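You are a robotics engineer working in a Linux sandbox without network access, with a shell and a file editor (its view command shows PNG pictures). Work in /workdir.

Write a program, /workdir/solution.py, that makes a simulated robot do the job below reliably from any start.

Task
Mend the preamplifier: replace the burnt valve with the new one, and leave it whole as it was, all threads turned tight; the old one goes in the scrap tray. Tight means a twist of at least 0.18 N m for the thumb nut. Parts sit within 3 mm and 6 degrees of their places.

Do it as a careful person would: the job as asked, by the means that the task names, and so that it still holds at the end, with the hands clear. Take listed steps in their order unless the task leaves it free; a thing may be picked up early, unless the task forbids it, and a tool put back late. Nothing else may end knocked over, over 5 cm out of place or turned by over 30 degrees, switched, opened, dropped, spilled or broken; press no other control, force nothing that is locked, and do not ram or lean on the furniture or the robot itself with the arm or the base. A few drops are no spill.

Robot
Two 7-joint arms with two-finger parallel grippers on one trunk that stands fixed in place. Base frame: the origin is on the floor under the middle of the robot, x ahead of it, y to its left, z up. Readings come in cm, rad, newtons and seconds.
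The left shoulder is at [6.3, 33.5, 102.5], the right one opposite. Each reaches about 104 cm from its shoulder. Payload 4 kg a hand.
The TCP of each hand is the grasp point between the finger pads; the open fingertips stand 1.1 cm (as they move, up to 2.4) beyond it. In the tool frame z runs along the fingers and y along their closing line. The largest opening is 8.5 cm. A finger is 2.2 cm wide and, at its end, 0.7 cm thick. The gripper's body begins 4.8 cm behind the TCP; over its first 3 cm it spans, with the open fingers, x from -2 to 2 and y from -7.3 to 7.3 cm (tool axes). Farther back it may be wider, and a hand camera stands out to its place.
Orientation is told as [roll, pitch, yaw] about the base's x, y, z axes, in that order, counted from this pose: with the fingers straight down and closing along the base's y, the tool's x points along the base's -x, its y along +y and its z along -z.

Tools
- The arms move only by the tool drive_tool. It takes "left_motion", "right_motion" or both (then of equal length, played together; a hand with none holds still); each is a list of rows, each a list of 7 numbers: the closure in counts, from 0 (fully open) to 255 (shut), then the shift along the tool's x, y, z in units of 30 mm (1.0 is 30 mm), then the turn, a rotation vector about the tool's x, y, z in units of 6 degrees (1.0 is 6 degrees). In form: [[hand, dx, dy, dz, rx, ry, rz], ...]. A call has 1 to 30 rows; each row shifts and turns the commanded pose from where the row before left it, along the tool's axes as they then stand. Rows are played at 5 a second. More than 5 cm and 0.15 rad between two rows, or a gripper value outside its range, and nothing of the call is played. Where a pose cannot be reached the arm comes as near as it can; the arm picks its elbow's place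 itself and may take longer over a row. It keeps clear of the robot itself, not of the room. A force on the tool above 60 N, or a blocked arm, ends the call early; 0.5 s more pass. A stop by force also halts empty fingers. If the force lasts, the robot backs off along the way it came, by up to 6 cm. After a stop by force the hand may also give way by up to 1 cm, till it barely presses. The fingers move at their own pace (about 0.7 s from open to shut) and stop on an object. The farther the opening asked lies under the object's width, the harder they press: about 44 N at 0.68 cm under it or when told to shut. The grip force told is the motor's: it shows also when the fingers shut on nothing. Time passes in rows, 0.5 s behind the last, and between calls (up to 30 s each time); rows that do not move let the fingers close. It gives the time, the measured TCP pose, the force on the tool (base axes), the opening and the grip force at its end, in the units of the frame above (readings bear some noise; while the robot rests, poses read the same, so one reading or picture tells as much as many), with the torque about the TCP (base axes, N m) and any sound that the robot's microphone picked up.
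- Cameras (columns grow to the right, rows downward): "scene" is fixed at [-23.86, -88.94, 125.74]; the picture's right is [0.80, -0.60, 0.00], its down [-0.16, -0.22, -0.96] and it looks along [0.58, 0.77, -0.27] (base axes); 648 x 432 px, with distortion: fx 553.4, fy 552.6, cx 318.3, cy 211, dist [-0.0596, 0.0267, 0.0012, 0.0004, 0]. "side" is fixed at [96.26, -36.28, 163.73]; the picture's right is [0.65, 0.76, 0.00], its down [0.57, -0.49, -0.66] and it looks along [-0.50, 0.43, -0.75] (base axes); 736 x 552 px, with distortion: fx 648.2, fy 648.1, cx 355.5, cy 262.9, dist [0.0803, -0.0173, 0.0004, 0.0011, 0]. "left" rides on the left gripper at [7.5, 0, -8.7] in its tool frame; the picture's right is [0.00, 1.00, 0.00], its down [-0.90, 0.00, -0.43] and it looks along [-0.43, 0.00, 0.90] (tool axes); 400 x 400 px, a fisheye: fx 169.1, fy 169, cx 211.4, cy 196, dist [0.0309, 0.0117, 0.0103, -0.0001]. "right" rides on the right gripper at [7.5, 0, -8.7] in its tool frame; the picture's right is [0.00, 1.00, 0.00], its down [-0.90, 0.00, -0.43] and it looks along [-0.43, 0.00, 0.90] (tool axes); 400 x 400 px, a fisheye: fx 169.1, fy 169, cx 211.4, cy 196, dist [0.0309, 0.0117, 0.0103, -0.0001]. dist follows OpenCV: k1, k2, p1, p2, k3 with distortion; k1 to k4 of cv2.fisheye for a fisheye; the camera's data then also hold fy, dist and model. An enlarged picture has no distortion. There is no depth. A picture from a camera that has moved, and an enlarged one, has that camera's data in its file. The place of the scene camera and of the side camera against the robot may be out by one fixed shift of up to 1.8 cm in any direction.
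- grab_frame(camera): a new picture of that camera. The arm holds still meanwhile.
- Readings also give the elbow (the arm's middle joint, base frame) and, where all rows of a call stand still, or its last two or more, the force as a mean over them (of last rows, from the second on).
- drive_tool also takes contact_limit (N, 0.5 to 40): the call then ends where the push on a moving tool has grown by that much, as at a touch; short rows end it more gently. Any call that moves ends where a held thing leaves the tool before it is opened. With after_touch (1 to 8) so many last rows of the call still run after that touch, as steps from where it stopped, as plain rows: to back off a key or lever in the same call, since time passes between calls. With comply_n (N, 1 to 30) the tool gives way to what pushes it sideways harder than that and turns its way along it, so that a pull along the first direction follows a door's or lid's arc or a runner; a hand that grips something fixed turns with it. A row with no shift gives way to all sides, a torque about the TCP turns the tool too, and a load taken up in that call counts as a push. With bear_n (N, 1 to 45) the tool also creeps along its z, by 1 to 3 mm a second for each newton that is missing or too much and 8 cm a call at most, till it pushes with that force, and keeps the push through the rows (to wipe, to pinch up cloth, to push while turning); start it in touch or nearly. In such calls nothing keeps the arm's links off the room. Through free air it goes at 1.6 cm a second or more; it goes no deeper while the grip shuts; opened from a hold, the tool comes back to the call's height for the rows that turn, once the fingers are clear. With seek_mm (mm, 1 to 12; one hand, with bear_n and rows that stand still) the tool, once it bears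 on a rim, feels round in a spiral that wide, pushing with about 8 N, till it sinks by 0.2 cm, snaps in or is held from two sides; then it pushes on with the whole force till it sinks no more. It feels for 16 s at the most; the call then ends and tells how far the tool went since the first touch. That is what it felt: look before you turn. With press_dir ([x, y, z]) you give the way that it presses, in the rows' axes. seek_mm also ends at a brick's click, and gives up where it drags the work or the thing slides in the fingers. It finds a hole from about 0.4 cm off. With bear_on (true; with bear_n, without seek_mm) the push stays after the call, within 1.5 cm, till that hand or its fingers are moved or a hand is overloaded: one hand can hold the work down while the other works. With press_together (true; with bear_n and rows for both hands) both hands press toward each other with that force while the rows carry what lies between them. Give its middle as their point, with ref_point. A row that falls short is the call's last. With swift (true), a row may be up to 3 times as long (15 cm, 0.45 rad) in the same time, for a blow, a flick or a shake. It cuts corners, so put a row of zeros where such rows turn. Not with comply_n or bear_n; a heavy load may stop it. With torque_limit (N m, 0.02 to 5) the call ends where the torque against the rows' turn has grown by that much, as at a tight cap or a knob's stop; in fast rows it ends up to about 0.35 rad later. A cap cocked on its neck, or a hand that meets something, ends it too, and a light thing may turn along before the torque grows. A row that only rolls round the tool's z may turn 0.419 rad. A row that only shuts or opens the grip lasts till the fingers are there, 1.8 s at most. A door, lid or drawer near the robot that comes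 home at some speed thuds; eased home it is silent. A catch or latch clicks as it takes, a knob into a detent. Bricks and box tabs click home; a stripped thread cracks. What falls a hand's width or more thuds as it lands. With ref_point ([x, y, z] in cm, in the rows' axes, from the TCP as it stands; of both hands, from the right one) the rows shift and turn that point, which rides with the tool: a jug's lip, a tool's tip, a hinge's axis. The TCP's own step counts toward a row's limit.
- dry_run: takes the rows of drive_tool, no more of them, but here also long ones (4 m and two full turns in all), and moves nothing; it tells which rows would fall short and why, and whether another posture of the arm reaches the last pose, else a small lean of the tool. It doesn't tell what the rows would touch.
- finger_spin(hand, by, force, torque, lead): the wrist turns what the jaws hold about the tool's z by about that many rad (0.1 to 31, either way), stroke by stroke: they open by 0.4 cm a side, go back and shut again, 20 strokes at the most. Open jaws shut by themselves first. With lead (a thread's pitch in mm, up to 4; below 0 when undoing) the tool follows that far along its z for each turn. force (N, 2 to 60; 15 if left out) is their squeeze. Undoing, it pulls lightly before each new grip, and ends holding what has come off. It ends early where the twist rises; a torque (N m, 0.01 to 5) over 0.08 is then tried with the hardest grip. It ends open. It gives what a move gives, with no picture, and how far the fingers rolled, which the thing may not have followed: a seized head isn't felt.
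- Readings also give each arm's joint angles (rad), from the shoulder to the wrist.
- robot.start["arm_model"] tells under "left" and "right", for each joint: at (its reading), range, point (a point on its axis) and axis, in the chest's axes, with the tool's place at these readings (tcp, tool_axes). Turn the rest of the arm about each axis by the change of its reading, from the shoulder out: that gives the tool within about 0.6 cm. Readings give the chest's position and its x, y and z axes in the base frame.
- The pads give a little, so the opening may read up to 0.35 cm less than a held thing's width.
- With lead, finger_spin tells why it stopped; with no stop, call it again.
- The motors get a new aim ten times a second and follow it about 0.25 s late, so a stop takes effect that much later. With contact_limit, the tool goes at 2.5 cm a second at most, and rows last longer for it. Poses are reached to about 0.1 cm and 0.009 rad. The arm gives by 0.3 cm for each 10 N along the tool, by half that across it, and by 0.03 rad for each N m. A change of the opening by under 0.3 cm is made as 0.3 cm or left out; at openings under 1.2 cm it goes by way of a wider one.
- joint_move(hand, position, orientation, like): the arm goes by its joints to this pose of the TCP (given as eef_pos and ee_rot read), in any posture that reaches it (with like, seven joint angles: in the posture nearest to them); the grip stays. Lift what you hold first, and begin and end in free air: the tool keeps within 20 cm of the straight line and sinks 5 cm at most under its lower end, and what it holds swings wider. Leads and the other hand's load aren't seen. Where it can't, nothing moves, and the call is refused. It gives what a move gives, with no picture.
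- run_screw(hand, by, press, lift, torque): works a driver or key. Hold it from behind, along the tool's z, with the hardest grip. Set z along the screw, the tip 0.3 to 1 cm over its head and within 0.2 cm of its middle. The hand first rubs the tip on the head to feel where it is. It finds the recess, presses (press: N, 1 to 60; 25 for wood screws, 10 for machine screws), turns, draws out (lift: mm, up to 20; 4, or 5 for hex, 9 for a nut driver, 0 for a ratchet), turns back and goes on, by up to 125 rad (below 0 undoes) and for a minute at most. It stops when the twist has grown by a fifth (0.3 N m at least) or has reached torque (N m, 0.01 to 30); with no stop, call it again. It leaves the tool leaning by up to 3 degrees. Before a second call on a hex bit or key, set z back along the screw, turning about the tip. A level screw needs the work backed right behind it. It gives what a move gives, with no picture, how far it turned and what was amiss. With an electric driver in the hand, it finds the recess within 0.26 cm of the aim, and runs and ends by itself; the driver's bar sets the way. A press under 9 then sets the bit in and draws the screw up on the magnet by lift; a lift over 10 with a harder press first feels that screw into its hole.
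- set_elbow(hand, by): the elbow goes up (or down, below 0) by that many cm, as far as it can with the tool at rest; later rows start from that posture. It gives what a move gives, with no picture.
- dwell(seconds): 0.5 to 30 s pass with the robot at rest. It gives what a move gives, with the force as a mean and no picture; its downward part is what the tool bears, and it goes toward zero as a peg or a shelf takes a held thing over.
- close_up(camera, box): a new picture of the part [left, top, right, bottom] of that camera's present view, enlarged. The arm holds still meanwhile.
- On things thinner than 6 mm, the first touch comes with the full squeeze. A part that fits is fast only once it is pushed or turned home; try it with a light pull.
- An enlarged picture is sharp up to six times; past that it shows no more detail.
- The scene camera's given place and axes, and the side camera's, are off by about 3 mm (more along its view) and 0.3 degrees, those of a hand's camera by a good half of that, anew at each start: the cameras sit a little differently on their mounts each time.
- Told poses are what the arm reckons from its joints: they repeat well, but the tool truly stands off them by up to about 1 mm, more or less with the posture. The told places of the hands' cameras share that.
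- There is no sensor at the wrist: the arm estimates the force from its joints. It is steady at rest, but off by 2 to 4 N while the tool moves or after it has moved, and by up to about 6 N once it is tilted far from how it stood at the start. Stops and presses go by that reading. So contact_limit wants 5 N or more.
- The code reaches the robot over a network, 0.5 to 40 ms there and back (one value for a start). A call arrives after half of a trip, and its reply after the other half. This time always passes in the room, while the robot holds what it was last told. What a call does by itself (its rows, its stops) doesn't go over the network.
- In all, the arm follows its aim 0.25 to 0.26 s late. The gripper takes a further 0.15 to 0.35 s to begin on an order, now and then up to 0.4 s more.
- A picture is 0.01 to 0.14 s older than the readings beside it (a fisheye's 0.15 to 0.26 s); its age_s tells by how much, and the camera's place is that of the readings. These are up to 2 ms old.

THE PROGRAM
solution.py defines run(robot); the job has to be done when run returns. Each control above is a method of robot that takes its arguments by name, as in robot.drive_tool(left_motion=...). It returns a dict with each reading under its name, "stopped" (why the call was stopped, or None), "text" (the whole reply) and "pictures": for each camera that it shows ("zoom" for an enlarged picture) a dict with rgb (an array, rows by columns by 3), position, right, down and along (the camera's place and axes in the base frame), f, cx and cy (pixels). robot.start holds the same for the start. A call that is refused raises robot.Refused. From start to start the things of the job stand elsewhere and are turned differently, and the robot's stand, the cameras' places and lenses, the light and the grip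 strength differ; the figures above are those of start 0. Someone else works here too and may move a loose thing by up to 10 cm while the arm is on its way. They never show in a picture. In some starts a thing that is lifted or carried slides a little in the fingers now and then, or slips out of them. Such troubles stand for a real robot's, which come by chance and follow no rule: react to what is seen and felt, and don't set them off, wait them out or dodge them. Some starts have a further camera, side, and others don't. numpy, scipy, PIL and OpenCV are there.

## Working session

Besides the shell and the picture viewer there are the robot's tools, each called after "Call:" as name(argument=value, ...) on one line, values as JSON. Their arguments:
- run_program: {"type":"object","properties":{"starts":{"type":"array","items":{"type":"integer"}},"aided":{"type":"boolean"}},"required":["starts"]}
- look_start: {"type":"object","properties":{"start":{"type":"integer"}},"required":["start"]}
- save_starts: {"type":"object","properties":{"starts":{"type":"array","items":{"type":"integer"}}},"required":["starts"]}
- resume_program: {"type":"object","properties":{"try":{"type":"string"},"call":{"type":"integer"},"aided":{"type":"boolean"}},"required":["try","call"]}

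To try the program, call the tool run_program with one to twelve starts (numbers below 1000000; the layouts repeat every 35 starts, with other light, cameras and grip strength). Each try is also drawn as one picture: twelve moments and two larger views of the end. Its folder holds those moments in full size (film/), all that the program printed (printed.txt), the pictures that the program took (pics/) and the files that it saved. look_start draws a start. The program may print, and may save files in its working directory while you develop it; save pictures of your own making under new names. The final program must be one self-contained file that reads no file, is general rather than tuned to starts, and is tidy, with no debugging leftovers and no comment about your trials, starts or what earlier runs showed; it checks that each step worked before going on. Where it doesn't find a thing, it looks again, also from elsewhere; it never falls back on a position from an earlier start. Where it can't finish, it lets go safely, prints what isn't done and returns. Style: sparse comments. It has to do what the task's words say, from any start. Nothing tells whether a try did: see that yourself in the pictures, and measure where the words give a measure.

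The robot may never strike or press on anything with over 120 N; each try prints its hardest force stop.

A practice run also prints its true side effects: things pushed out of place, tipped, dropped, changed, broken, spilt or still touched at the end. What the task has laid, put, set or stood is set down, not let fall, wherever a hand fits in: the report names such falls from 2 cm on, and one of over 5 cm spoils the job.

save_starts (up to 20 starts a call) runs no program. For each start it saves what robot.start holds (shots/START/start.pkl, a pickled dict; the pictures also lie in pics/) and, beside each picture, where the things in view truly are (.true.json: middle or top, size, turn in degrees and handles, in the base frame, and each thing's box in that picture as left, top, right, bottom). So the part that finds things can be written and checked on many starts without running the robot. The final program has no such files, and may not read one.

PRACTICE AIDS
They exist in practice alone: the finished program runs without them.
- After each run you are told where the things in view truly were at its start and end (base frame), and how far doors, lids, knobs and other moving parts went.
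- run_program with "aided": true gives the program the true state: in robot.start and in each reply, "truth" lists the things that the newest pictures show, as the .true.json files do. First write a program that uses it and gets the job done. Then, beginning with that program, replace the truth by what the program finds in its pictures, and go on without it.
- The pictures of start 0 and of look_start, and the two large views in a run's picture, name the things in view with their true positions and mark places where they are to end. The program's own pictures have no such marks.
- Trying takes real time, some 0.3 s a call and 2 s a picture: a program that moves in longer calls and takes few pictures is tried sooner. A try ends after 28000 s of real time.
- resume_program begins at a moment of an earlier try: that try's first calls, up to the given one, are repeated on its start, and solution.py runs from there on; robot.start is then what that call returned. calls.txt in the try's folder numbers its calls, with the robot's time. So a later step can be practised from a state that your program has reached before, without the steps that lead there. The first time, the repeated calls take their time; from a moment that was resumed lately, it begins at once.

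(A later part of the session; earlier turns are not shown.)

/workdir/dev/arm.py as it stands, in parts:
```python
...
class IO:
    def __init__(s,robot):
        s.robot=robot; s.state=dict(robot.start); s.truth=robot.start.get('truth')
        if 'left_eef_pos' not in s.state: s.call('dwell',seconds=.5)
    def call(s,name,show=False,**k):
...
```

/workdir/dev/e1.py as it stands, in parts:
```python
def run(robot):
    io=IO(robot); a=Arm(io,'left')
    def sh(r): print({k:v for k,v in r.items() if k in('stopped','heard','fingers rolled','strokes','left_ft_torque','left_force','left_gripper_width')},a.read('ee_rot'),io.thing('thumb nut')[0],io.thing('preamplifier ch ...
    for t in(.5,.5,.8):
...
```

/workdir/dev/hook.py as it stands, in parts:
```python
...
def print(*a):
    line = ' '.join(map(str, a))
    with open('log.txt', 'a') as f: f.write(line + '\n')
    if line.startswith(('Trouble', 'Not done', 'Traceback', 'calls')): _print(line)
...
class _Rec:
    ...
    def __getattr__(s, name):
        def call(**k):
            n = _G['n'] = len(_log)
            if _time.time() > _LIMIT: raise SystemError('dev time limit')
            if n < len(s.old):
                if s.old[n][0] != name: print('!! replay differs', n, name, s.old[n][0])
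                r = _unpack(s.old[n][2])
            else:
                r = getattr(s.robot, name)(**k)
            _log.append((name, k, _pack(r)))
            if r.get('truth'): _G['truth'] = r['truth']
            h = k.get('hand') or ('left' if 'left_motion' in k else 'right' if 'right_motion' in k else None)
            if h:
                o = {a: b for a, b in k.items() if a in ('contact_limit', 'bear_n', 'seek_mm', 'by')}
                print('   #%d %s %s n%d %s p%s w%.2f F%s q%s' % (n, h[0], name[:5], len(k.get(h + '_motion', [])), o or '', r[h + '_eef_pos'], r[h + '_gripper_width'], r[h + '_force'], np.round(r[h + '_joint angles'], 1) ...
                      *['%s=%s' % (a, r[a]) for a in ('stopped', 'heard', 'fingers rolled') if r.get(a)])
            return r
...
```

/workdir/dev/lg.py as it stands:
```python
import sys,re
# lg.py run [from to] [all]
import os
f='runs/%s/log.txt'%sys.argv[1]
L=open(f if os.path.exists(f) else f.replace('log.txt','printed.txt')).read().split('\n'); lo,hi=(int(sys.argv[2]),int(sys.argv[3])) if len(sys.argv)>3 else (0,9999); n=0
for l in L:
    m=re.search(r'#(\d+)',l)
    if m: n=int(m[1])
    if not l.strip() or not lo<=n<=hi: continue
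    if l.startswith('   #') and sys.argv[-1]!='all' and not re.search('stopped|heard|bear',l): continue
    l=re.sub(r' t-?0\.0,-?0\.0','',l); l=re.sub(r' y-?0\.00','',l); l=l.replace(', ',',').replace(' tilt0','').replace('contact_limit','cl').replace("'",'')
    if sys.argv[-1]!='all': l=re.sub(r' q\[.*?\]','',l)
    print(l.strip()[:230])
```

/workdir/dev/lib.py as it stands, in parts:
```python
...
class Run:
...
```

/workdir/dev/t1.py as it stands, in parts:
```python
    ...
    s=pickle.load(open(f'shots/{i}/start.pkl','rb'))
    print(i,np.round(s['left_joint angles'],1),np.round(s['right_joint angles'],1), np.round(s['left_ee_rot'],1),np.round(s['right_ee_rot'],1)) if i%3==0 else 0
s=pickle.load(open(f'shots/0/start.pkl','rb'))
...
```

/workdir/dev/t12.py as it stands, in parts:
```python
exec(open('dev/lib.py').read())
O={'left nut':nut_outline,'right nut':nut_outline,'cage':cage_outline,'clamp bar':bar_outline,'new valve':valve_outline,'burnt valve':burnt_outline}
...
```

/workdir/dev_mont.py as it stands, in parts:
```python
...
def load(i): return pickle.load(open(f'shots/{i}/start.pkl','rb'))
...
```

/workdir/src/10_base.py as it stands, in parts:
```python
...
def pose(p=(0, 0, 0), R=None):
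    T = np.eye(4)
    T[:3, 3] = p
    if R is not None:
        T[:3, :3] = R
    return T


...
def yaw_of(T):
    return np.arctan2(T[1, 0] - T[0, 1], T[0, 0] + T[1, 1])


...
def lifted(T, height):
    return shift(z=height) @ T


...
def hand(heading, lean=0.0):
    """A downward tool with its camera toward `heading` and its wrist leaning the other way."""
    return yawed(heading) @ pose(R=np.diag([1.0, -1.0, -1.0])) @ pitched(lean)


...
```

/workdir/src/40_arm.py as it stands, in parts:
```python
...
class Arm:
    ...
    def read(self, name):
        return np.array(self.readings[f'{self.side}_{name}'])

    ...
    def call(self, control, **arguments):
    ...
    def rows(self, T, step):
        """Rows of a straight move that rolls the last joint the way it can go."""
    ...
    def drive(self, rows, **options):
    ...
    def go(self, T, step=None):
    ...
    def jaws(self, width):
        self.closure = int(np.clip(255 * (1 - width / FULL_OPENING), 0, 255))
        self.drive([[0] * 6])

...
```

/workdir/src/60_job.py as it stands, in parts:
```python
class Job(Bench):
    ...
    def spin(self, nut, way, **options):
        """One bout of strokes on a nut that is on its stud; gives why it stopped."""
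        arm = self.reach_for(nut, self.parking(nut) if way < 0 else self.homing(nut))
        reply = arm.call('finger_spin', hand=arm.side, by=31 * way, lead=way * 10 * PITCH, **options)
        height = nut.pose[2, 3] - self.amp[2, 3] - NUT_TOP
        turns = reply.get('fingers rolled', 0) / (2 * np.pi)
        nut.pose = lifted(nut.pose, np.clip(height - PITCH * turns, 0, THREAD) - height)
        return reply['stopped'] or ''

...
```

```bash
cd /workdir && python dev/lg.py 021_start1 72 260 all | grep -E "finge|LOC|Trouble" | cut -c1-260; for s in 8; do python dev/lg.py 021_start$s 60 700 all | grep -E "finge|Trouble|LOC" | cut -c1-200 | sed 's/ F\[[^]]*\]//; s/ q\[[^]]*\]//' | head -90; done
```

```text
LOC #72 left nut True [59.71,6.88,91.45] y-91.54 by [-0.07,0.05,0.0] thumb nut err[0.01,0.08,0.05]
#79 l finge n0 {by: -31} p[59.8,6.9,92.97] w3.89 F[0.0,-0.3,0.3] q[0.8,0.8,0.7,1.1,-0.5,1.4,-2.9] fingers rolled=-13.788
LOC #91 left nut True [59.73,6.86,91.67] y-91.54 by [0.02,-0.02,0.0] thumb nut err[0.03,0.06,-0.03]
#98 l finge n0 {by: -31} p[59.85,6.86,93.14] w3.60 F[1.0,-0.7,-0.1] q[0.7,0.8,0.6,1.1,-0.4,1.4,-2.8] fingers rolled=-13.614
LOC #109 left nut True [59.73,6.88,91.89] y-91.54 by [-0.0,0.01,0.0] thumb nut err[0.03,0.08,-0.01]
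#116 l finge n0 {by: -31} p[59.79,6.93,93.21] w3.83 F[-0.6,0.1,1.7] q[0.5,0.8,0.2,1.1,-0.1,1.3,-1.1] fingers rolled=-11.676
LOC #127 left nut True [59.73,6.87,92.05] y-91.54 by [0.0,-0.01,0.0] thumb nut err[0.03,0.07,0.05]
#134 l finge n0 {by: -31} p[59.76,6.91,93.27] w3.83 F[0.9,-0.2,0.5] q[0.5,0.8,0.2,1.1,-0.1,1.3,-1.1] fingers rolled=-8.325
LOC #145 left nut True [59.7,6.86,92.05] y-91.54 by [-0.03,-0.01,0.0] thumb nut err[0.0,0.06,0.05]
#152 l finge n0 {by: -31} p[59.73,6.91,93.24] w3.83 F[0.4,0.1,1.2] q[0.5,0.8,0.2,1.1,-0.1,1.3,-1.1] stopped=it turns too hard,or the strokes slip,at about 0.70 N m fingers rolled=-4.695
LOC #164 left nut True [59.71,6.86,92.05] y-91.54 by [0.01,-0.0,0.0] thumb nut err[0.01,0.06,0.05]
#168 l finge n0 {by: -31} p[59.77,6.91,93.3] w3.83 F[1.3,-0.7,1.3] q[0.5,0.8,0.2,1.1,-0.1,1.3,-1.1] fingers rolled=-8.343
LOC #179 left nut True [59.7,6.87,92.05] y-91.54 by [-0.01,0.02,0.0] thumb nut err[0.0,0.07,0.05]
#185 l finge n0 {by: -31} p[59.73,6.89,93.21] w3.83 F[0.9,-0.3,0.1] q[0.5,0.8,0.2,1.1,-0.1,1.3,-1.1] fingers rolled=-8.343
Trouble: the left nut does not come off.
LOC #199 left nut True [59.7,6.86,92.05] y-91.54 by [-0.0,-0.01,0.0] thumb nut err[-0.0,0.06,0.05]
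#204 l finge n0 {by: -31} p[59.73,6.85,93.33] w3.83 F[0.8,-1.4,0.2] q[0.3,0.8,-0.4,1.1,0.3,1.3,1.0] fingers rolled=-9.355
LOC #215 left nut True [59.69,6.86,92.05] y-91.54 by [-0.01,-0.0,0.0] thumb nut err[-0.01,0.06,0.05]
#221 l finge n0 {by: -31} p[59.73,6.85,93.32] w3.83 F[1.9,-0.5,1.2] q[0.3,0.8,-0.4,1.0,0.3,1.3,1.0] fingers rolled=-9.372
LOC #232 left nut True [59.68,6.86,92.05] y-91.54 by [-0.01,-0.0,0.0] thumb nut err[-0.02,0.06,0.05]
#238 l finge n0 {by: -31} p[59.73,6.9,93.34] w3.83 F[0.0,-2.0,1.8] q[0.3,0.8,-0.4,1.0,0.3,1.3,1.0] fingers rolled=-9.372
LOC #249 left nut True [59.69,6.85,92.05] y-91.54 by [0.01,-0.01,0.0] thumb nut err[-0.01,0.05,0.05]
#253 l finge n0 {by: -31} p[59.64,6.85,93.31] w3.83 F[0.5,-1.1,1.7] q[0.5,0.8,0.2,1.1,-0.1,1.3,-1.1] fingers rolled=-8.325
LOC #75 left nut True [60.84,9.36,91.62] y-91.33 by [-0.11,-0.09,-0.0] thumb nut err[-0.06,-0.14,0.22]
#81 l finge n0 {by: -31} p[60.92,9.43,92.81] w3.88 fingers rolled=-13.788
LOC #93 left nut True [60.84,9.34,91.84] y-91.33 by [-0.01,-0.02,-0.0] thumb nut err[-0.06,-0.16,0.14]
#100 l finge n0 {by: -31} p[60.83,9.41,93.15] w3.60 fingers rolled=-13.788
LOC #112 left nut True [60.85,9.34,92.06] y-91.33 by [0.01,0.0,-0.0] thumb nut err[-0.05,-0.16,0.16]
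#117 l finge n0 {by: -31} p[60.85,9.41,93.38] w3.88 stopped=it turns too hard,or the strokes slip,at about 0.61 N m fingers rolled=-10.873
LOC #129 left nut True [60.83,9.36,92.22] y-91.33 by [-0.01,0.02,-0.0] thumb nut err[-0.07,-0.14,0.22]
#136 l finge n0 {by: -31} p[60.88,9.41,93.42] w3.67 stopped=it turns too hard,or the strokes slip,at about 0.55 N m fingers rolled=-4.59
LOC #147 left nut True [60.82,9.33,92.22] y-91.33 by [-0.02,-0.03,-0.0] thumb nut err[-0.08,-0.17,0.22]
#154 l finge n0 {by: -31} p[60.88,9.44,93.35] w3.65 stopped=it turns too hard,or the strokes slip,at about 0.62 N m fingers rolled=-7.522
LOC #165 left nut True [60.81,9.34,92.22] y-91.33 by [-0.01,0.0,-0.0] thumb nut err[0.01,-0.06,0.22]
#168 l finge n0 {by: -31} p[60.82,9.42,93.54] w3.67 fingers rolled=-8.5
LOC #179 left nut True [60.79,9.32,92.22] y-91.33 by [-0.02,-0.02,-0.0] thumb nut err[-0.01,-0.08,0.22]
#185 l finge n0 {by: -31} p[60.83,9.33,93.37] w3.75 stopped=it turns too hard,or the strokes slip,at about 0.58 N m fingers rolled=-4.869
Trouble: the left nut does not come off.
LOC #198 left nut True [60.8,9.35,92.22] y-91.33 by [0.01,0.03,-0.0] thumb nut err[0.0,-0.05,0.22]
#205 l finge n0 {by: -31} p[60.78,9.38,93.52] w3.80 stopped=it turns too hard,or the strokes slip,at about 0.60 N m fingers rolled=-7.522
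LOC #216 left nut True [60.81,9.34,92.22] y-91.33 by [0.0,-0.01,-0.0] thumb nut err[0.01,-0.06,0.22]
#223 l finge n0 {by: -31} p[60.78,9.35,93.3] w3.65 stopped=it turns too hard,or the strokes slip,at about 0.57 N m fingers rolled=-4.608
LOC #234 left nut True [60.81,9.29,92.22] y-91.33 by [0.0,-0.05,-0.0] thumb nut err[0.01,-0.11,0.22]
#241 l finge n0 {by: -31} p[60.85,9.4,93.32] w3.67 stopped=it turns too hard,or the strokes slip,at about 0.59 N m fingers rolled=-4.608
LOC #252 left nut True [60.78,9.3,92.22] y-91.33 by [-0.03,0.01,-0.0] thumb nut err[-0.02,-0.1,0.22]
#256 l finge n0 {by: -31} p[60.79,9.38,93.52] w3.67 stopped=it turns too hard,or the strokes slip,at about 0.57 N m fingers rolled=-7.54
LOC #267 left nut True [60.78,9.29,92.22] y-91.33 by [0.0,-0.01,-0.0] thumb nut err[-0.02,-0.11,0.22]
#274 l finge n0 {by: -31} p[60.79,9.4,93.33] w3.65 stopped=it turns too hard,or the strokes slip,at about 0.59 N m fingers rolled=-4.59
LOC #285 left nut True [60.76,9.3,92.22] y-91.33 by [-0.02,0.01,-0.0] thumb nut err[-0.04,-0.1,0.22]
#292 l finge n0 {by: -31} p[60.87,9.44,93.43] w3.65 stopped=it turns too hard,or the strokes slip,at about 0.60 N m fingers rolled=-7.714
LOC #304 left nut True [60.76,9.3,92.22] y-91.33 by [0.0,-0.0,-0.0] thumb nut err[-0.04,-0.1,0.22]
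#310 l finge n0 {by: -31} p[60.8,9.39,93.38] w3.65 stopped=it turns too hard,or the strokes slip,at about 0.61 N m fingers rolled=-4.643
Trouble: the left nut does not come off.
LOC #324 left nut True [60.73,9.3,92.22] y-91.33 by [-0.03,-0.0,-0.0] thumb nut err[-0.07,-0.1,0.22]
#331 l finge n0 {by: -31} p[60.69,9.3,93.42] w3.73 stopped=it turns too hard,or the strokes slip,at about 0.60 N m fingers rolled=-7.522
LOC #343 left nut True [60.72,9.3,92.22] y-91.33 by [-0.0,-0.0,-0.0] thumb nut err[-0.08,-0.1,0.22]
#347 l finge n0 {by: -31} p[60.75,9.39,93.4] w3.67 fingers rolled=-8.517
LOC #358 left nut True [60.73,9.28,92.22] y-91.33 by [0.01,-0.02,-0.0] thumb nut err[-0.07,-0.12,0.22]
#362 l finge n0 {by: -31} p[60.76,9.32,93.52] w3.75 fingers rolled=-8.482
LOC #374 left nut True [60.71,9.28,92.22] y-91.33 by [-0.02,0.0,-0.0] thumb nut err[0.01,-0.12,0.22]
#381 l finge n0 {by: -31} p[60.71,9.37,93.33] w3.80 stopped=it turns too hard,or the strokes slip,at about 0.62 N m fingers rolled=-7.522
LOC #392 left nut True [60.68,9.27,92.22] y-91.33 by [-0.03,-0.01,-0.0] thumb nut err[-0.02,-0.13,0.22]
#399 l finge n0 {by: -31} p[60.78,9.42,93.4] w3.67 stopped=it turns too hard,or the strokes slip,at about 0.57 N m fingers rolled=-4.608
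LOC #411 left nut True [60.66,9.29,92.22] y-91.33 by [-0.03,0.02,-0.0] thumb nut err[-0.04,-0.11,0.22]
#418 l finge n0 {by: -31} p[60.67,9.38,93.36] w3.67 stopped=it turns too hard,or the strokes slip,at about 0.61 N m fingers rolled=-4.59
LOC #429 left nut True [60.66,9.29,92.22] y-91.33 by [0.0,-0.0,-0.0] thumb nut err[-0.04,-0.11,0.22]
#432 l finge n0 {by: -31} p[60.63,9.34,93.41] w3.73 stopped=it turns too hard,or the strokes slip,at about 0.61 N m fingers rolled=-7.522
Trouble: the left nut does not come off.
LOC #445 left nut True [60.63,9.27,92.22] y-91.33 by [-0.03,-0.02,-0.0] thumb nut err[-0.07,-0.13,0.22]
#452 l finge n0 {by: -31} p[60.67,9.34,93.41] w3.67 fingers rolled=-8.5
LOC #463 left nut True [60.62,9.27,92.22] y-91.33 by [-0.01,0.0,-0.0] thumb nut err[-0.08,-0.13,0.22]
#470 l finge n0 {by: -31} p[60.66,9.34,93.42] w3.80 stopped=it turns too hard,or the strokes slip,at about 0.57 N m fingers rolled=-4.608
LOC #482 left nut True [60.61,9.25,92.22] y-91.33 by [-0.01,-0.02,-0.0] thumb nut err[0.01,-0.15,0.22]
#489 l finge n0 {by: -31} p[60.61,9.26,93.35] w3.75 stopped=it turns too hard,or the strokes slip,at about 0.58 N m fingers rolled=-4.869
LOC #500 left nut True [60.61,9.24,92.22] y-91.33 by [-0.0,-0.01,-0.0] thumb nut err[0.01,-0.16,0.22]
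#504 l finge n0 {by: -31} p[60.63,9.39,93.37] w3.75 fingers rolled=-8.517
LOC #515 left nut True [60.58,9.24,92.22] y-91.33 by [-0.03,-0.0,-0.0] thumb nut err[-0.02,-0.16,0.22]
#519 l finge n0 {by: -31} p[60.61,9.26,93.47] w3.73 stopped=it turns too hard,or the strokes slip,at about 0.61 N m fingers rolled=-5.568
LOC #530 left nut True [60.6,9.23,92.22] y-91.33 by [0.01,-0.01,-0.0] thumb nut err[-0.0,-0.17,0.22]
#535 l finge n0 {by: -31} p[60.63,9.31,93.48] w3.60 stopped=it turns too hard,or the strokes slip,at about 0.61 N m fingers rolled=-5.812
LOC #546 left nut True [60.59,9.24,92.22] y-91.33 by [-0.01,0.01,-0.0] thumb nut err[-0.01,-0.16,0.22]
#553 l finge n0 {by: -31} p[60.55,9.24,93.88] w2.40 stopped=it has come off its thread and is still held fingers rolled=-10.647
Trouble: the left nut left the fingers.
LOC #563 left nut False [61.9,19.65,78.67] y-31.33 by [-0.28,-0.91,0.0] thumb nut err[0.0,-0.05,0.17]
LOC #572 left nut True [61.9,19.62,78.67] y-31.33 by [-0.0,-0.03,0.0] thumb nut err[-0.0,-0.08,0.17]
Trouble: the left nut left the fingers.
LOC #594 left nut True [61.93,19.5,78.67] y-31.33 by [0.09,-0.11,0.0] thumb nut err[0.03,-0.1,0.17]
LOC #630 right nut True [60.58,-7.07,91.62] y-61.33 by [0.02,-0.12,0.0] thumb nut err[0.08,-0.07,0.22]
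#637 r finge n0 {by: -31} p[60.56,-6.95,92.85] w3.73 fingers rolled=-14.137
LOC #649 right nut True [60.62,-7.08,91.84] y-61.33 by [0.03,-0.01,0.0] thumb nut err[0.12,-0.08,0.14]
#655 r finge n0 {by: -31} p[60.58,-7.0,93.23] w3.60 fingers rolled=-14.137
LOC #668 right nut True [60.63,-7.08,92.07] y-61.33 by [0.01,-0.0,0.0] thumb nut err[0.13,-0.08,0.17]
#673 r finge n0 {by: -31} p[60.48,-6.99,93.86] w2.40 stopped=it has come off its thread and is still held fingers rolled=-10.996
```

```bash
cd /workdir && cat > /tmp/a.py <<'E'
exec(open('dev/lib.py').read())
for name,ns in (('021_start1',(98,116,134,152)),('021_start8',(117,553,673))):
    r=Run(name)
    for n in ns:
        print(name,n,r.log[n][0],r.log[n][1]); t=r.log[n][2]['text']; print('   ',t[:t.find('left_eef')][:500].replace('\n',' | '), r.log[n][2]['time_s']-r.log[n-1][2]['time_s'], r.log[n][2]['left_ft_torque'], r.log[n-1][2]['left_eef_pos'], r.log[n-1][2]['left_ee_rot'], r.log[n][2]['left_ee_rot'])
print(r.log[117][2]['text'])
for name in sorted(glob.glob('runs/02*')):
    r=Run(name[5:]); out=[]
    for n,(c,k,rep) in enumerate(r.log):
        if c=='finger_spin' and k['by']<0 and len(out)<9:
            h=k['hand']; out.append('%s%.1f/%.0fs%s dz%.2f'%(h[0],-rep.get('fingers rolled',0),rep['time_s']-r.log[n-1][2]['time_s'],'O' if 'come off' in (rep['stopped'] or '') else 'H' if rep['stopped'] else '',rep[h+'_eef_pos'][2]-r.log[n-1][2][h+'_eef_pos'][2]))
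    gf=[round(rep['left_grip_force']) for c,k,rep in r.log if rep.get('left_grip_force',0)>5][:1]+[round(rep['right_grip_force']) for c,k,rep in r.log if rep.get('right_grip_force',0)>5][:1]
    print(name[5:],gf,'; '.join(out))
E
python /tmp/a.py
```

```text
021_start1 98 finger_spin {'hand': 'left', 'by': -31, 'lead': -1.0, 'force': 25}
    time_s: 234.2 |  62.599999999999994 [-0.03, 0.35, -0.1] [59.72, 6.87, 92.75] [0.0, -0.002, 1.543] [-0.005, 0.002, -0.557]
021_start1 116 finger_spin {'hand': 'left', 'by': -31, 'lead': -1.0, 'force': 25}
    time_s: 330.8 |  77.9 [-0.09, -0.01, -0.12] [59.7, 6.85, 92.97] [-0.004, 0.0, 1.544] [0.005, -0.007, -2.44]
021_start1 134 finger_spin {'hand': 'left', 'by': -31, 'lead': -1.0, 'force': 25}
    time_s: 434.1 |  87.10000000000002 [0.04, 0.17, -0.03] [59.66, 6.94, 93.21] [0.004, 0.0, 1.543] [0.005, 0.004, -2.41]
021_start1 152 finger_spin {'hand': 'left', 'by': -31, 'lead': -1.0, 'force': 25}
    time_s: 500.5 |  50.0 [0.01, -0.04, -0.16] [59.65, 6.92, 93.15] [0.0, 0.005, 1.545] [0.005, -0.002, -2.376]
021_start8 117 finger_spin {'hand': 'left', 'by': -31, 'lead': -1.0, 'force': 25}
    time_s: 335.2 |  74.19999999999999 [0.14, 0.1, -0.02] [60.86, 9.32, 93.18] [0.001, 0.005, 1.545] [0.009, -0.005, -2.836]
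021_start8 553 finger_spin {'hand': 'left', 'by': -31, 'lead': -1.0, 'force': 25}
    time_s: 2391.3 |  69.90000000000009 [0.28, 0.07, 0.12] [60.52, 9.18, 93.23] [0.0, 0.0, 1.545] [0.014, 0.0, -0.391]
021_start8 673 finger_spin {'hand': 'right', 'by': -31, 'lead': -1.0, 'force': 25}
    time_s: 2710.7 |  44.59999999999991 [0.19, 0.08, 0.16] [50.03, 39.52, 115.49] [0.003, 0.002, 2.142] [0.003, 0.002, 2.142]
time_s: 335.2
left_eef_pos: [60.85, 9.41, 93.38]
left_ee_rot: [0.009, -0.005, -2.836]
left_force: [-1.1, 0.0, 0.1]
left_mean force: [-1.06, -0.16, 0.17]
left_ft_torque: [0.14, 0.1, -0.02]
left_gripper_width: 3.88
left_grip_force: 0.0
left_joint angles: [0.429, 0.77, 0.066, 1.07, -0.058, 1.302, -0.672]
left_elbow: [32.89, 21.3, 132.7]
right_eef_pos: [49.74, -39.5, 115.52]
right_ee_rot: [0.005, 0.0, -2.14]
right_force: [0.0, 0.4, 0.3]
right_mean force: [0.06, 0.25, 0.3]
right_ft_torque: [0.09, 0.06, 0.07]
right_gripper_width: 8.53
right_grip_force: 0.1
right_joint angles: [-0.173, 0.312, -0.037, 1.133, 0.014, 1.693, 1.141]
right_elbow: [18.69, -35.82, 142.51]
chest position: [-0.01, -0.0, 102.48]
chest axes: [[1.0, 0.0, 0.0], [0.0, 1.0, 0.0], [0.0, 0.0, 1.0]]
head pan, tilt: [-0.044, 0.833]
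fingers rolled: -10.873
strokes: 7
stopped: it turns too hard, or the strokes slip, at about 0.61 N m
020_start0 [43, 44] l14.0/63s dz0.21; l14.0/63s dz0.23; l11.8/81s dz0.08; l4.6/20sO dz0.51; l13.4/62s dz0.34; l13.4/63s dz0.30; l13.4/62sO dz0.68
020_start12 [41, 41] l13.6/63s dz0.44; l13.4/62s dz0.42; l13.4/61sO dz0.83; r14.0/63s dz0.27; r14.0/64s dz0.24; r14.0/61sO dz0.78
020_start18 [45] l14.0/63s dz0.34; l14.0/63s dz0.18; l10.8/44sO dz0.59; l13.4/63s dz0.25; l13.4/62s dz0.21; l13.4/60sO dz0.82
020_start25 [40] l15.9/77s dz0.29; l15.9/77s dz0.28; l8.6/29sO dz0.60; l14.3/63s dz0.24; l14.3/63s dz0.27; l11.2/44sO dz0.53
020_start3 [32] r14.0/62s dz0.38; r14.0/63s dz0.40; r10.8/45sO dz0.76; r14.5/63s dz0.34; r14.5/63s dz0.29; r10.3/43sO dz0.75
020_start32 [43, 43] r14.0/63s dz0.37; r14.0/64s dz0.33; r14.0/62sO dz0.77; l14.0/64s dz0.21; l14.0/64s dz0.19; l11.8/78s dz0.24; l8.7/89s dz0.17; l4.6/20sO dz0.54
021_start1 [] l13.8/63s dz0.42; l13.6/63s dz0.39; l11.7/78s dz0.24; l8.3/87s dz0.06; l4.7/50sH dz0.09; l8.3/69s dz0.14; l8.3/78s dz0.03; l9.4/92s dz0.18; l9.4/84s dz0.18
021_start10 [38] l14.3/64s dz0.27; l14.3/64s dz0.33; l12.3/77sO dz0.67; l13.8/62s dz0.17; l13.8/63s dz0.28; l10.6/44sO dz0.66
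021_start11 [34, 33] l14.0/64s dz0.19; l13.8/64s dz0.24; l10.6/44sO dz0.64; l13.3/63s dz0.17; l13.3/62s dz0.11; l13.3/62s dz0.14; l3.9/18sO dz0.55
021_start13 [45] l14.5/63s dz0.14; l14.5/62s dz0.29; l11.3/44sO dz0.67; l14.0/64s dz0.21; l14.0/63s dz0.25; l10.8/45sO dz0.77
021_start14 [32, 32] l13.4/62s dz0.29; l13.4/63s dz0.32; l13.4/60sO dz0.74; r13.8/63s dz0.28; r13.8/63s dz0.22; r12.7/62s dz0.27; r3.3/10sO dz0.47
021_start2 [36, 37] l14.1/63s dz0.30; l14.1/63s dz0.25; l11.0/45sO dz0.64; l13.6/63s dz0.40; l13.6/63s dz0.24; l13.6/60sO dz0.75
021_start4 [43, 43] l14.1/63s dz0.23; l14.1/63s dz0.33; l11.0/45sO dz0.73; l13.6/63s dz0.21; l13.6/62s dz0.06; l11.7/69s dz0.82; l8.3/89s dz0.11; l9.4/81s dz0.10; l4.2/19sO dz0.51
021_start5 [41, 41] l14.0/63s dz0.31; l13.8/63s dz0.19; l11.8/67sO dz0.76; l13.4/63s dz0.22; l13.4/63s dz0.21; l13.4/63s dz0.19; l4.0/19sO dz0.36
021_start6 [30, 31] l14.0/63s dz0.30; l13.8/63s dz0.23; l10.6/44sO dz0.64; l13.4/62s dz0.24; l13.4/62s dz0.14; l13.3/60sO dz0.62
021_start7 [33] l14.5/64s dz0.25; l14.5/64s dz0.30; l11.3/45sO dz0.70; l13.8/62s dz0.31; l13.8/63s dz0.25; l10.9/74sH dz0.30; l4.6/49sH dz0.15; l7.5/82sH dz0.17; l4.6/48sH dz0.07
021_start8 [34, 34] l13.8/63s dz0.07; l13.8/63s dz0.20; l10.9/74sH dz0.20; l4.6/48sH dz0.20; l7.5/84sH dz-0.03; l8.5/87s dz0.22; l4.9/49sH dz0.09; l7.5/85sH dz0.18; l4.6/48sH dz0.01
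021_start9 [42] l13.8/63s dz0.32; l13.8/63s dz0.23; l10.6/44sO dz0.65; l16.4/78s dz0.31; l13.3/62s dz0.22; l13.3/61sO dz0.73
```

```bash
cd /workdir && cat > dev/exp1.py <<'E'

def run(robot):
    st = pickle.load(open('/workdir/runs/021_start1/log.pkl', 'rb'))[0][2]
    rd = dict(st); rd['pictures'] = {k: {**p, 'rgb': cv2.imdecode(p['rgb'], 1)} for k, p in st['pictures'].items()}
    arm = Arm(robot, rd, 'left'); rd.update({k: v for k, v in robot.start.items() if k != 'pictures'})
    def say(t, r=None):
        tr = [x['centre'] + [x['yaw'], x['tilt']] for x in arm.call('grab_frame', camera='left').get('truth', []) if x['name'] == 'thumb nut' and x['centre'][1] > 0]
        print(t, rd['left_eef_pos'], rd['left_gripper_width'], rd['left_force'], rd['left_ft_torque'], r and r.get('stopped'), r and r.get('heard'), tr)
    say('start')
    arm.jaws(0); say('shut')
    for k in range(6):
        r = arm.drive(arm.rows(lifted(arm.pose, 0.2), 0.1)); say('up', r)
        if abs(rd['left_force'][2]) > 25: break
E
(cat src/10_base.py src/20_view.py src/30_shapes.py src/35_fit.py src/40_arm.py; echo "import pickle"; cat dev/exp1.py) > solution.py; sed -n 110,120p runs/021_start1/calls.txt | cut -c1-150
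```

```text
110 248.4 s drive_tool
111 250.1 s drive_tool
112 250.8 s drive_tool
113 251.6 s drive_tool
114 252.2 s drive_tool
115 252.9 s drive_tool
116 330.8 s finger_spin
117 331.9 s drive_tool
118 332.7 s drive_tool
119 336.6 s drive_tool
120 337.3 s drive_tool
```

Call:
resume_program(try="021_start1", call=116, aided=true)

```text
start 1: the program ran to its end; ended at 346 s after 22 calls; force stops 0; side effects: valve nut0 is still touched; picture: runs/022_start1/film.png
truly, at the start (base frame, cm): preamplifier chassis middle [61.4, -1.4, 84.1], turned -91.0 degrees; valve cage middle [59.5, -1.4, 85.4], turned -91.0 degrees; valve middle [59.6, 3.1, 85.0], turned -91.0 degrees; valve middle [59.5, -1.4, 85.0], turned -91.0 degrees; valve middle [65.5, -19.0, 80.9], turned -91.0 degrees; thumb nut middle [59.7, 6.8, 90.6], turned -91.0 degrees; thumb nut middle [59.3, -9.6, 90.6], turned -91.0 degrees; burnt valve middle [59.4, -5.9, 85.0], turned -91.0 degrees; scrap tray top [57.3, -28.5, 77.3], turned -91.0 degrees; scrap tray middle [57.3, -28.5, 78.4], turned -91.0 degrees; preamplifier service board middle [61.4, -1.4, 77.1], turned -91.0 degrees
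truly, at the end (base frame, cm): preamplifier chassis middle [61.4, -1.4, 84.1], turned -91.0 degrees; valve cage middle [59.5, -1.4, 85.4], turned -91.0 degrees; valve middle [59.6, 3.1, 85.0], turned -91.0 degrees; valve middle [59.5, -1.4, 85.0], turned -91.0 degrees; valve middle [65.5, -19.0, 80.9], turned -91.0 degrees; thumb nut middle [59.7, 6.9, 92.5], turned -84.0 degrees; thumb nut middle [59.3, -9.6, 90.6], turned -91.0 degrees; burnt valve middle [59.4, -5.9, 85.0], turned -91.0 degrees; scrap tray top [57.3, -28.5, 77.3], turned -91.0 degrees; preamplifier service board middle [61.4, -1.4, 77.1], turned -91.0 degrees; cassette deck forward button middle [79.5, 5.5, 82.6], slid to -0.0 (shut 0.0, open 0.2); cassette deck play button middle [79.5, 9.5, 82.6], slid to -0.0 (shut 0.0, open 0.2); cassette deck stop button middle [79.5, 1.5, 82.6], slid to -0.0 (shut 0.0, open 0.2); cassette deck rewind button middle [79.5, 13.5, 82.6], slid to -0.0 (shut 0.0, open 0.2); cassette deck dub button middle [79.5, -2.5, 82.6], slid to -0.0 (shut 0.0, open 0.2); cassette deck power switch middle [80.9, 21.0, 83.5], turned to 0.0 degrees (shut 0.0, open 50.0)
truly, parts that move: cassette deck dub button slides from 0 (shut) to 2 (open) mm: -0 at the start, -0 to -0 on the way, -0 at the end; cassette deck stop button slides from 0 (shut) to 2 (open) mm: -0 at the start, -0 to -0 on the way, -0 at the end; cassette deck input knob turns from 0 (shut) to 270 (open) degrees: 162 at the start, 162 to 162 on the way, 162 at the end; cassette deck forward button slides from 0 (shut) to 2 (open) mm: -0 at the start, -0 to -0 on the way, -0 at the end; cassette deck play button slides from 0 (shut) to 2 (open) mm: -0 at the start, -0 to -0 on the way, -0 at the end; cassette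 deck rewind button slides from 0 (shut) to 2 (open) mm: -0 at the start, -0 to -0 on the way, -0 at the end; cassette deck power switch turns from 0 (shut) to 50 (open) degrees: 0 at the start, 0 to 0 on the way, 0 at the end
start [59.77, 6.9, 93.19] 3.83 [-0.6, 0.1, 1.7] [-0.09, -0.01, -0.12] None None [[59.7, 6.8, 91.2, -84.0, 0]]
shut [59.77, 6.9, 93.2] 2.56 [-0.6, 0.0, 1.9] [-0.09, -0.02, -0.14] None None [[59.7, 6.8, 91.2, -84.0, 0]]
up [59.8, 6.92, 93.38] 2.56 [-0.4, -0.7, 0.6] [-0.02, -0.07, -0.17] None None [[59.7, 6.8, 91.4, -84.0, 0]]
up [59.79, 6.92, 93.6] 2.56 [0.7, -0.2, 0.0] [-0.12, 0.14, -0.12] None None [[59.7, 6.8, 91.6, -84.0, 0]]
up [59.79, 6.93, 93.83] 2.56 [1.2, -0.6, -1.3] [-0.07, 0.19, -0.25] None None [[59.7, 6.9, 91.9, -84.0, 0]]
up [59.78, 6.93, 93.99] 2.56 [1.3, 0.1, -1.7] [-0.14, 0.19, -0.1] None None [[59.7, 6.9, 92.0, -84.0, 0]]
up [59.78, 6.93, 94.24] 2.56 [1.2, -0.5, -0.9] [-0.02, 0.1, -0.17] None None [[59.7, 6.9, 92.3, -84.0, 0]]
up [59.75, 6.94, 94.46] 2.56 [0.4, -0.5, -0.8] [-0.14, -0.07, -0.17] None None [[59.7, 6.9, 92.5, -84.0, 0]]
```

```bash
cd /workdir && cat > dev/exp1.py <<'E'

def run(robot):
    st = pickle.load(open('/workdir/runs/021_start1/log.pkl', 'rb'))[0][2]
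    rd = dict(st); rd['pictures'] = {k: {**p, 'rgb': cv2.imdecode(p['rgb'], 1)} for k, p in st['pictures'].items()}
    arm = Arm(robot, rd, 'left'); rd.update({k: v for k, v in robot.start.items() if k != 'pictures'})
    def say(t, r=None):
        tr = [x['centre'] + [x['yaw'], x['tilt']] for x in arm.call('grab_frame', camera='left').get('truth', []) if x['name'] == 'thumb nut' and x['centre'][1] > 0]
        print(t, rd['time_s'], rd['left_eef_pos'], rd['left_gripper_width'], rd['left_force'], rd['left_ft_torque'], r and r.get('stopped'), r and r.get('fingers rolled'), tr)
    say('start')
    for by in (-5, -31, -31):
        r = arm.call('finger_spin', hand='left', by=by, lead=-1, force=25, torque=0.07); say('spin', r)
        arm.jaws(0); T = arm.pose; say('shut')
        r = arm.drive(arm.rows(lifted(arm.pose, 1.2), 0.1), contact_limit=8); say('up', r)
        if not r['stopped']: break
        arm.go(T); arm.jaws(4.4)
        arm.go(pose(T[:3, 3]) @ hand(yaw_of(T @ hand(0)) + 0.0))
E
(cat src/10_base.py src/20_view.py src/30_shapes.py src/35_fit.py src/40_arm.py; echo "import pickle"; cat dev/exp1.py) > solution.py; for s in 4 7 9 11 13; do echo == $s; python dev/lg.py 021_start$s 0 9999 all | grep -B7 -A3 -E "Trouble" | sed 's/ q\[[^]]*\]//' | cut -c1-190 | head -$([ $s = 4 ] && echo 36 || echo 12); done
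```

```text
== 4
#446 l drive n1  p[63.52,32.32,79.61] w5.19 F[-0.4,0.3,1.0]
#447 l drive n1  p[63.39,32.38,79.62] w5.19 F[-0.1,-0.2,0.8]
#448 l drive n1  p[63.46,32.43,79.64] w5.19 F[0.0,-0.2,0.0]
#449 l drive n1  p[63.53,32.35,79.68] w5.19 F[0.1,-0.2,0.1]
#450 l drive n1  p[63.56,32.42,79.66] w3.39 F[0.5,-0.3,0.1]
#451 l drive n8  p[63.55,32.36,82.71] w3.39 F[0.6,-1.4,0.3]
#452 l drive n7  p[63.53,32.4,95.77] w0.00 F[1.1,-0.7,-0.6] stopped=stopped in row 7 (left hand): the held thing left the tool; the commanded pose is now the measured one heard=thud
Trouble: the clamp bar left the fingers.
#454 l drive n1  p[63.53,32.4,95.77] w5.23 F[1.0,-0.8,-0.7]
#455 l drive n2  p[63.73,38.49,95.51] w5.23 F[0.0,-1.0,1.4]
#456 l drive n1  p[63.69,38.48,95.68] w5.23 F[0.5,-0.9,1.2]
--
#467 l drive n1  p[63.48,32.3,79.65] w5.23 F[0.4,-1.1,1.3]
#468 l drive n1  p[63.53,32.36,79.68] w5.23 F[-0.1,-1.1,0.8]
#469 l drive n1  p[63.55,32.22,79.64] w5.23 F[-0.3,-0.9,0.6]
#470 l drive n1  p[63.53,32.37,79.64] w5.23 F[0.4,-1.7,0.3]
#471 l drive n1  p[63.52,32.38,79.64] w3.39 F[0.4,-1.8,0.2]
#472 l drive n8  p[63.5,32.38,82.52] w3.39 F[0.1,-1.6,-0.4]
#473 l drive n7  p[63.5,32.37,95.94] w0.00 F[0.7,-0.9,-0.4] stopped=stopped in row 7 (left hand): the held thing left the tool; the commanded pose is now the measured one heard=thud
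Trouble: the clamp bar left the fingers.
#475 l drive n1  p[63.5,32.37,95.93] w5.23 F[0.6,-0.9,-0.5]
#476 l drive n2  p[63.76,38.55,95.63] w5.23 F[-0.4,-0.7,1.9]
#477 l drive n1  p[63.68,38.48,95.59] w5.23 F[-0.3,-0.3,1.3]
--
#487 l drive n6 {cl: 8.0} p[63.69,32.53,79.7] w5.23 F[0.3,-0.4,0.9]
#488 l drive n1  p[63.68,32.47,79.62] w5.23 F[0.1,-0.2,0.9]
#489 l drive n1  p[63.68,32.47,79.62] w5.23 F[-0.1,-0.2,0.6]
#490 l drive n1  p[63.68,32.45,79.62] w5.23 F[0.0,-0.7,0.3]
#491 l drive n1  p[63.68,32.45,79.6] w5.23 F[0.0,-0.8,0.5]
#492 l drive n1  p[63.68,32.45,79.62] w3.39 F[0.0,-1.0,0.6]
#493 l drive n8  p[63.66,32.45,82.23] w2.30 F[0.2,0.0,-0.1] stopped=stopped in row 8 (left hand): the held thing left the tool; the commanded pose is now the measured one
Trouble: the clamp bar left the fingers.
#495 l drive n1  p[63.66,32.46,82.23] w5.15 F[0.1,0.2,-0.2]
#496 l drive n4  p[63.6,32.46,95.66] w5.15 F[1.4,-0.5,-1.1]
#497 l drive n2  p[63.96,38.5,95.51] w5.15 F[-0.3,-1.2,0.0]
== 7
#429 l drive n1  p[53.87,11.53,89.4] w2.79 F[1.9,3.4,1.1]
#430 l drive n14 {cl: 6.0} p[53.93,11.53,88.43] w2.79 F[2.3,3.4,2.9] stopped=stopped in row 8 (left hand): the force on the tool changed by as much as was asked; the commanded pose now lies 
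#431 l drive n9 {cl: 6.0} p[53.97,11.54,88.43] w2.79 F[2.5,3.1,2.9] stopped=stopped in row 3 (left hand): the force on the tool changed by as much as was asked; the commanded pose now lies o
#432 l drive n10 {bear_n: 8,seek_mm: 4} p[53.91,11.69,88.4] w2.79 F[1.4,2.6,9.2]
#433 l drive n9 {cl: 6.0} p[53.91,11.78,88.39] w2.79 F[1.9,3.1,2.1] stopped=stopped in row 4 (left hand): the force on the tool changed by as much as was asked; the commanded pose now lies o
#434 l drive n9 {cl: 6.0} p[53.92,11.77,88.39] w2.79 F[2.4,2.6,1.2] stopped=stopped in row 3 (left hand): the force on the tool changed by as much as was asked; the commanded pose now lies o
#435 l drive n1  p[53.79,11.73,89.38] w2.79 F[1.5,2.8,0.3]
Trouble: the new valve does not go into its place.
#437 l drive n5  p[53.87,11.79,99.35] w2.79 F[2.4,1.3,0.3]
#438 l drive n1  p[53.98,11.42,99.34] w2.79 F[2.1,2.2,0.3]
fit #440 sight_load [54.0,11.76,100.75] y-88.65 t-0.1,11.4 share [0.92,0.88,0.86] moved [0.03,0.03,0.1] t11.2,-0.0 | valve err[0.0,0.76,-0.45] tilt12
== 9
#184 l drive n1  p[59.37,-4.89,93.03] w4.43 F[-0.6,1.4,0.6]
#185 l drive n1  p[59.36,-4.89,92.89] w4.43 F[-0.9,0.7,1.7]
#186 l drive n1  p[59.46,-4.9,92.96] w4.43 F[-1.5,-0.7,2.1]
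#187 l finge n0 {by: -31} p[59.36,-4.92,93.69] w2.41 F[-1.3,0.4,0.2] stopped=it has come off its thread and is still held fingers rolled=-13.265
#188 l drive n1  p[59.36,-4.92,93.67] w2.41 F[-1.4,0.4,0.1]
#189 l drive n8  p[59.35,-4.91,96.7] w2.41 F[0.5,-0.6,-2.4]
#190 l drive n28  p[59.04,21.64,96.04] w0.00 F[-0.8,-0.5,-1.3] stopped=stopped in row 21 (left hand): the held thing left the tool; the commanded pose is now the measured one heard=thud
Trouble: the right nut left the fingers.
#192 l drive n1  p[59.05,21.64,96.07] w4.43 F[-0.8,-0.8,-0.7]
#193 l drive n12  p[55.49,14.96,95.26] w4.43 F[0.9,0.4,0.2]
#194 l drive n1  p[55.47,14.95,95.19] w4.43 F[0.3,0.8,0.4]
--
== 11
LOC #634 right nut True [62.2,31.49,78.49] y-92.82 by [-0.06,0.0,0.0] thumb nut err[-0.0,-0.01,-0.01]
#635 l drive n1  p[62.19,31.54,82.12] w4.40 F[0.5,-0.3,2.5]
#636 l drive n6 {cl: 8.0} p[62.25,31.41,79.58] w4.40 F[0.4,-0.9,2.0]
#637 l drive n1  p[62.17,31.52,79.64] w4.40 F[0.5,-0.9,1.0]
#638 l drive n1  p[62.19,31.51,79.63] w4.40 F[0.6,-1.1,0.8]
#639 l drive n1  p[62.19,31.51,79.63] w2.55 F[0.4,-1.2,1.1]
#640 l drive n8  p[62.17,31.53,82.46] w0.00 F[0.7,0.7,-0.4] stopped=stopped in row 8 (left hand): the held thing left the tool; the commanded pose is now the measured one
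Trouble: the right nut left the fingers.
#642 l drive n1  p[62.17,31.53,82.46] w4.48 F[0.6,0.7,-0.5]
#643 l drive n4  p[62.09,31.56,95.42] w4.48 F[1.5,-0.7,-0.2]
#644 l drive n1  p[62.33,32.94,95.31] w4.48 F[1.4,0.0,0.4]
== 13
#154 l drive n1  p[55.53,43.01,95.59] w4.39 F[-1.5,-0.3,0.8]
#155 l drive n6 {cl: 8.0} p[55.48,42.98,93.01] w4.39 F[-0.3,0.9,2.5]
#156 l drive n1  p[55.5,43.02,92.99] w4.39 F[-0.3,0.3,0.7]
#157 l finge n0 {by: -31} p[55.67,42.98,93.76] w2.41 F[0.7,0.7,1.4] stopped=it has come off its thread and is still held fingers rolled=-10.821
#158 l drive n1  p[55.67,42.98,93.75] w2.41 F[0.6,0.6,1.4]
#159 l drive n8  p[55.65,42.99,96.72] w2.41 F[-1.0,0.7,-0.6]
#160 l drive n29  p[44.02,54.8,96.4] w0.00 F[0.4,1.2,2.2] stopped=stopped in row 14 (left hand): the held thing left the tool; the commanded pose is now the measured one
Trouble: the right nut left the fingers.
#162 l drive n1  p[44.03,54.79,96.39] w4.39 F[0.4,0.9,2.2]
Trouble: no hand can get at the right nut.
#164 l drive n1  p[44.03,54.8,96.39] w5.40 F[0.4,0.9,2.2]
Trouble: no hand can get at the right nut.
```

Call:
resume_program(try="021_start1", call=115, aided=true)

```text
start 1: the program ran to its end; ended at 341 s after 20 calls; force stops 0; side effects: valve nut0 is still touched; picture: runs/023_start1/film.png
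truly, at the start (base frame, cm): preamplifier chassis middle [61.4, -1.4, 84.1], turned -91.0 degrees; valve cage middle [59.5, -1.4, 85.4], turned -91.0 degrees; valve middle [59.6, 3.1, 85.0], turned -91.0 degrees; valve middle [59.5, -1.4, 85.0], turned -91.0 degrees; valve middle [65.5, -19.0, 80.9], turned -91.0 degrees; thumb nut middle [59.7, 6.8, 90.6], turned -91.0 degrees; thumb nut middle [59.3, -9.6, 90.6], turned -91.0 degrees; burnt valve middle [59.4, -5.9, 85.0], turned -91.0 degrees; scrap tray top [57.3, -28.5, 77.3], turned -91.0 degrees; scrap tray middle [57.3, -28.5, 78.4], turned -91.0 degrees; preamplifier service board middle [61.4, -1.4, 77.1], turned -91.0 degrees
truly, at the end (base frame, cm): preamplifier chassis middle [61.4, -1.4, 84.1], turned -91.0 degrees; valve cage middle [59.5, -1.4, 85.4], turned -91.0 degrees; valve middle [59.6, 3.1, 85.0], turned -91.0 degrees; valve middle [59.5, -1.4, 85.0], turned -91.0 degrees; valve middle [65.5, -19.0, 80.9], turned -91.0 degrees; thumb nut middle [59.7, 6.9, 92.4], turned -77.0 degrees; thumb nut middle [59.3, -9.6, 90.6], turned -91.0 degrees; burnt valve middle [59.4, -5.9, 85.0], turned -91.0 degrees; scrap tray top [57.3, -28.5, 77.3], turned -91.0 degrees; preamplifier service board middle [61.4, -1.4, 77.1], turned -91.0 degrees; cassette deck forward button middle [79.5, 5.5, 82.6], slid to -0.0 (shut 0.0, open 0.2); cassette deck play button middle [79.5, 9.5, 82.6], slid to -0.0 (shut 0.0, open 0.2); cassette deck stop button middle [79.5, 1.5, 82.6], slid to -0.0 (shut 0.0, open 0.2); cassette deck rewind button middle [79.5, 13.5, 82.6], slid to -0.0 (shut 0.0, open 0.2); cassette deck dub button middle [79.5, -2.5, 82.6], slid to -0.0 (shut 0.0, open 0.2); cassette deck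 power switch middle [80.9, 21.0, 83.5], turned to 0.0 degrees (shut 0.0, open 50.0)
truly, parts that move: cassette deck dub button slides from 0 (shut) to 2 (open) mm: -0 at the start, -0 to -0 on the way, -0 at the end; cassette deck stop button slides from 0 (shut) to 2 (open) mm: -0 at the start, -0 to -0 on the way, -0 at the end; cassette deck input knob turns from 0 (shut) to 270 (open) degrees: 162 at the start, 162 to 162 on the way, 162 at the end; cassette deck forward button slides from 0 (shut) to 2 (open) mm: -0 at the start, -0 to -0 on the way, -0 at the end; cassette deck play button slides from 0 (shut) to 2 (open) mm: -0 at the start, -0 to -0 on the way, -0 at the end; cassette deck rewind button slides from 0 (shut) to 2 (open) mm: -0 at the start, -0 to -0 on the way, -0 at the end; cassette deck power switch turns from 0 (shut) to 50 (open) degrees: 0 at the start, 0 to 0 on the way, 0 at the end
start 252.9 [59.68, 6.86, 92.97] 4.39 [0.2, 0.4, 0.9] [-0.18, 0.02, -0.15] None None [[59.7, 6.8, 91.1, 35.0, 0]]
spin 281.5 [59.78, 6.9, 93.11] 3.83 [2.8, -1.0, -0.1] [0.01, 0.41, -0.16] None -4.992 [[59.7, 6.8, 91.2, -39.0, 0]]
shut 283.9 [59.78, 6.9, 93.12] 2.56 [2.8, -1.0, 0.1] [0.01, 0.4, -0.17] None None [[59.7, 6.8, 91.2, -39.0, 0]]
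up 286.6 [59.78, 6.89, 93.12] 2.56 [2.7, -1.1, -0.1] [0.07, 0.42, -0.15] stopped in row 6 (left hand): the force on the tool changed by as much as was asked; the commanded pose now lies on the row's line, as far along as the tool got None [[59.7, 6.8, 91.2, -39.0, 0]]
spin 335.0 [59.86, 6.88, 93.29] 3.8 [0.8, 0.2, 0.6] [-0.07, 0.14, -0.09] the twist at the wrist rose to the torque asked for -5.812 [[59.7, 6.8, 91.2, -78.0, 0]]
shut 337.3 [59.86, 6.87, 93.3] 2.39 [0.7, 0.2, 0.7] [-0.06, 0.15, -0.17] None None [[59.7, 6.8, 91.2, -77.0, 0]]
up 341.4 [59.8, 6.93, 94.46] 2.39 [2.2, 0.0, -1.9] [-0.03, 0.39, -0.1] None None [[59.7, 6.9, 92.4, -77.0, 0]]
```

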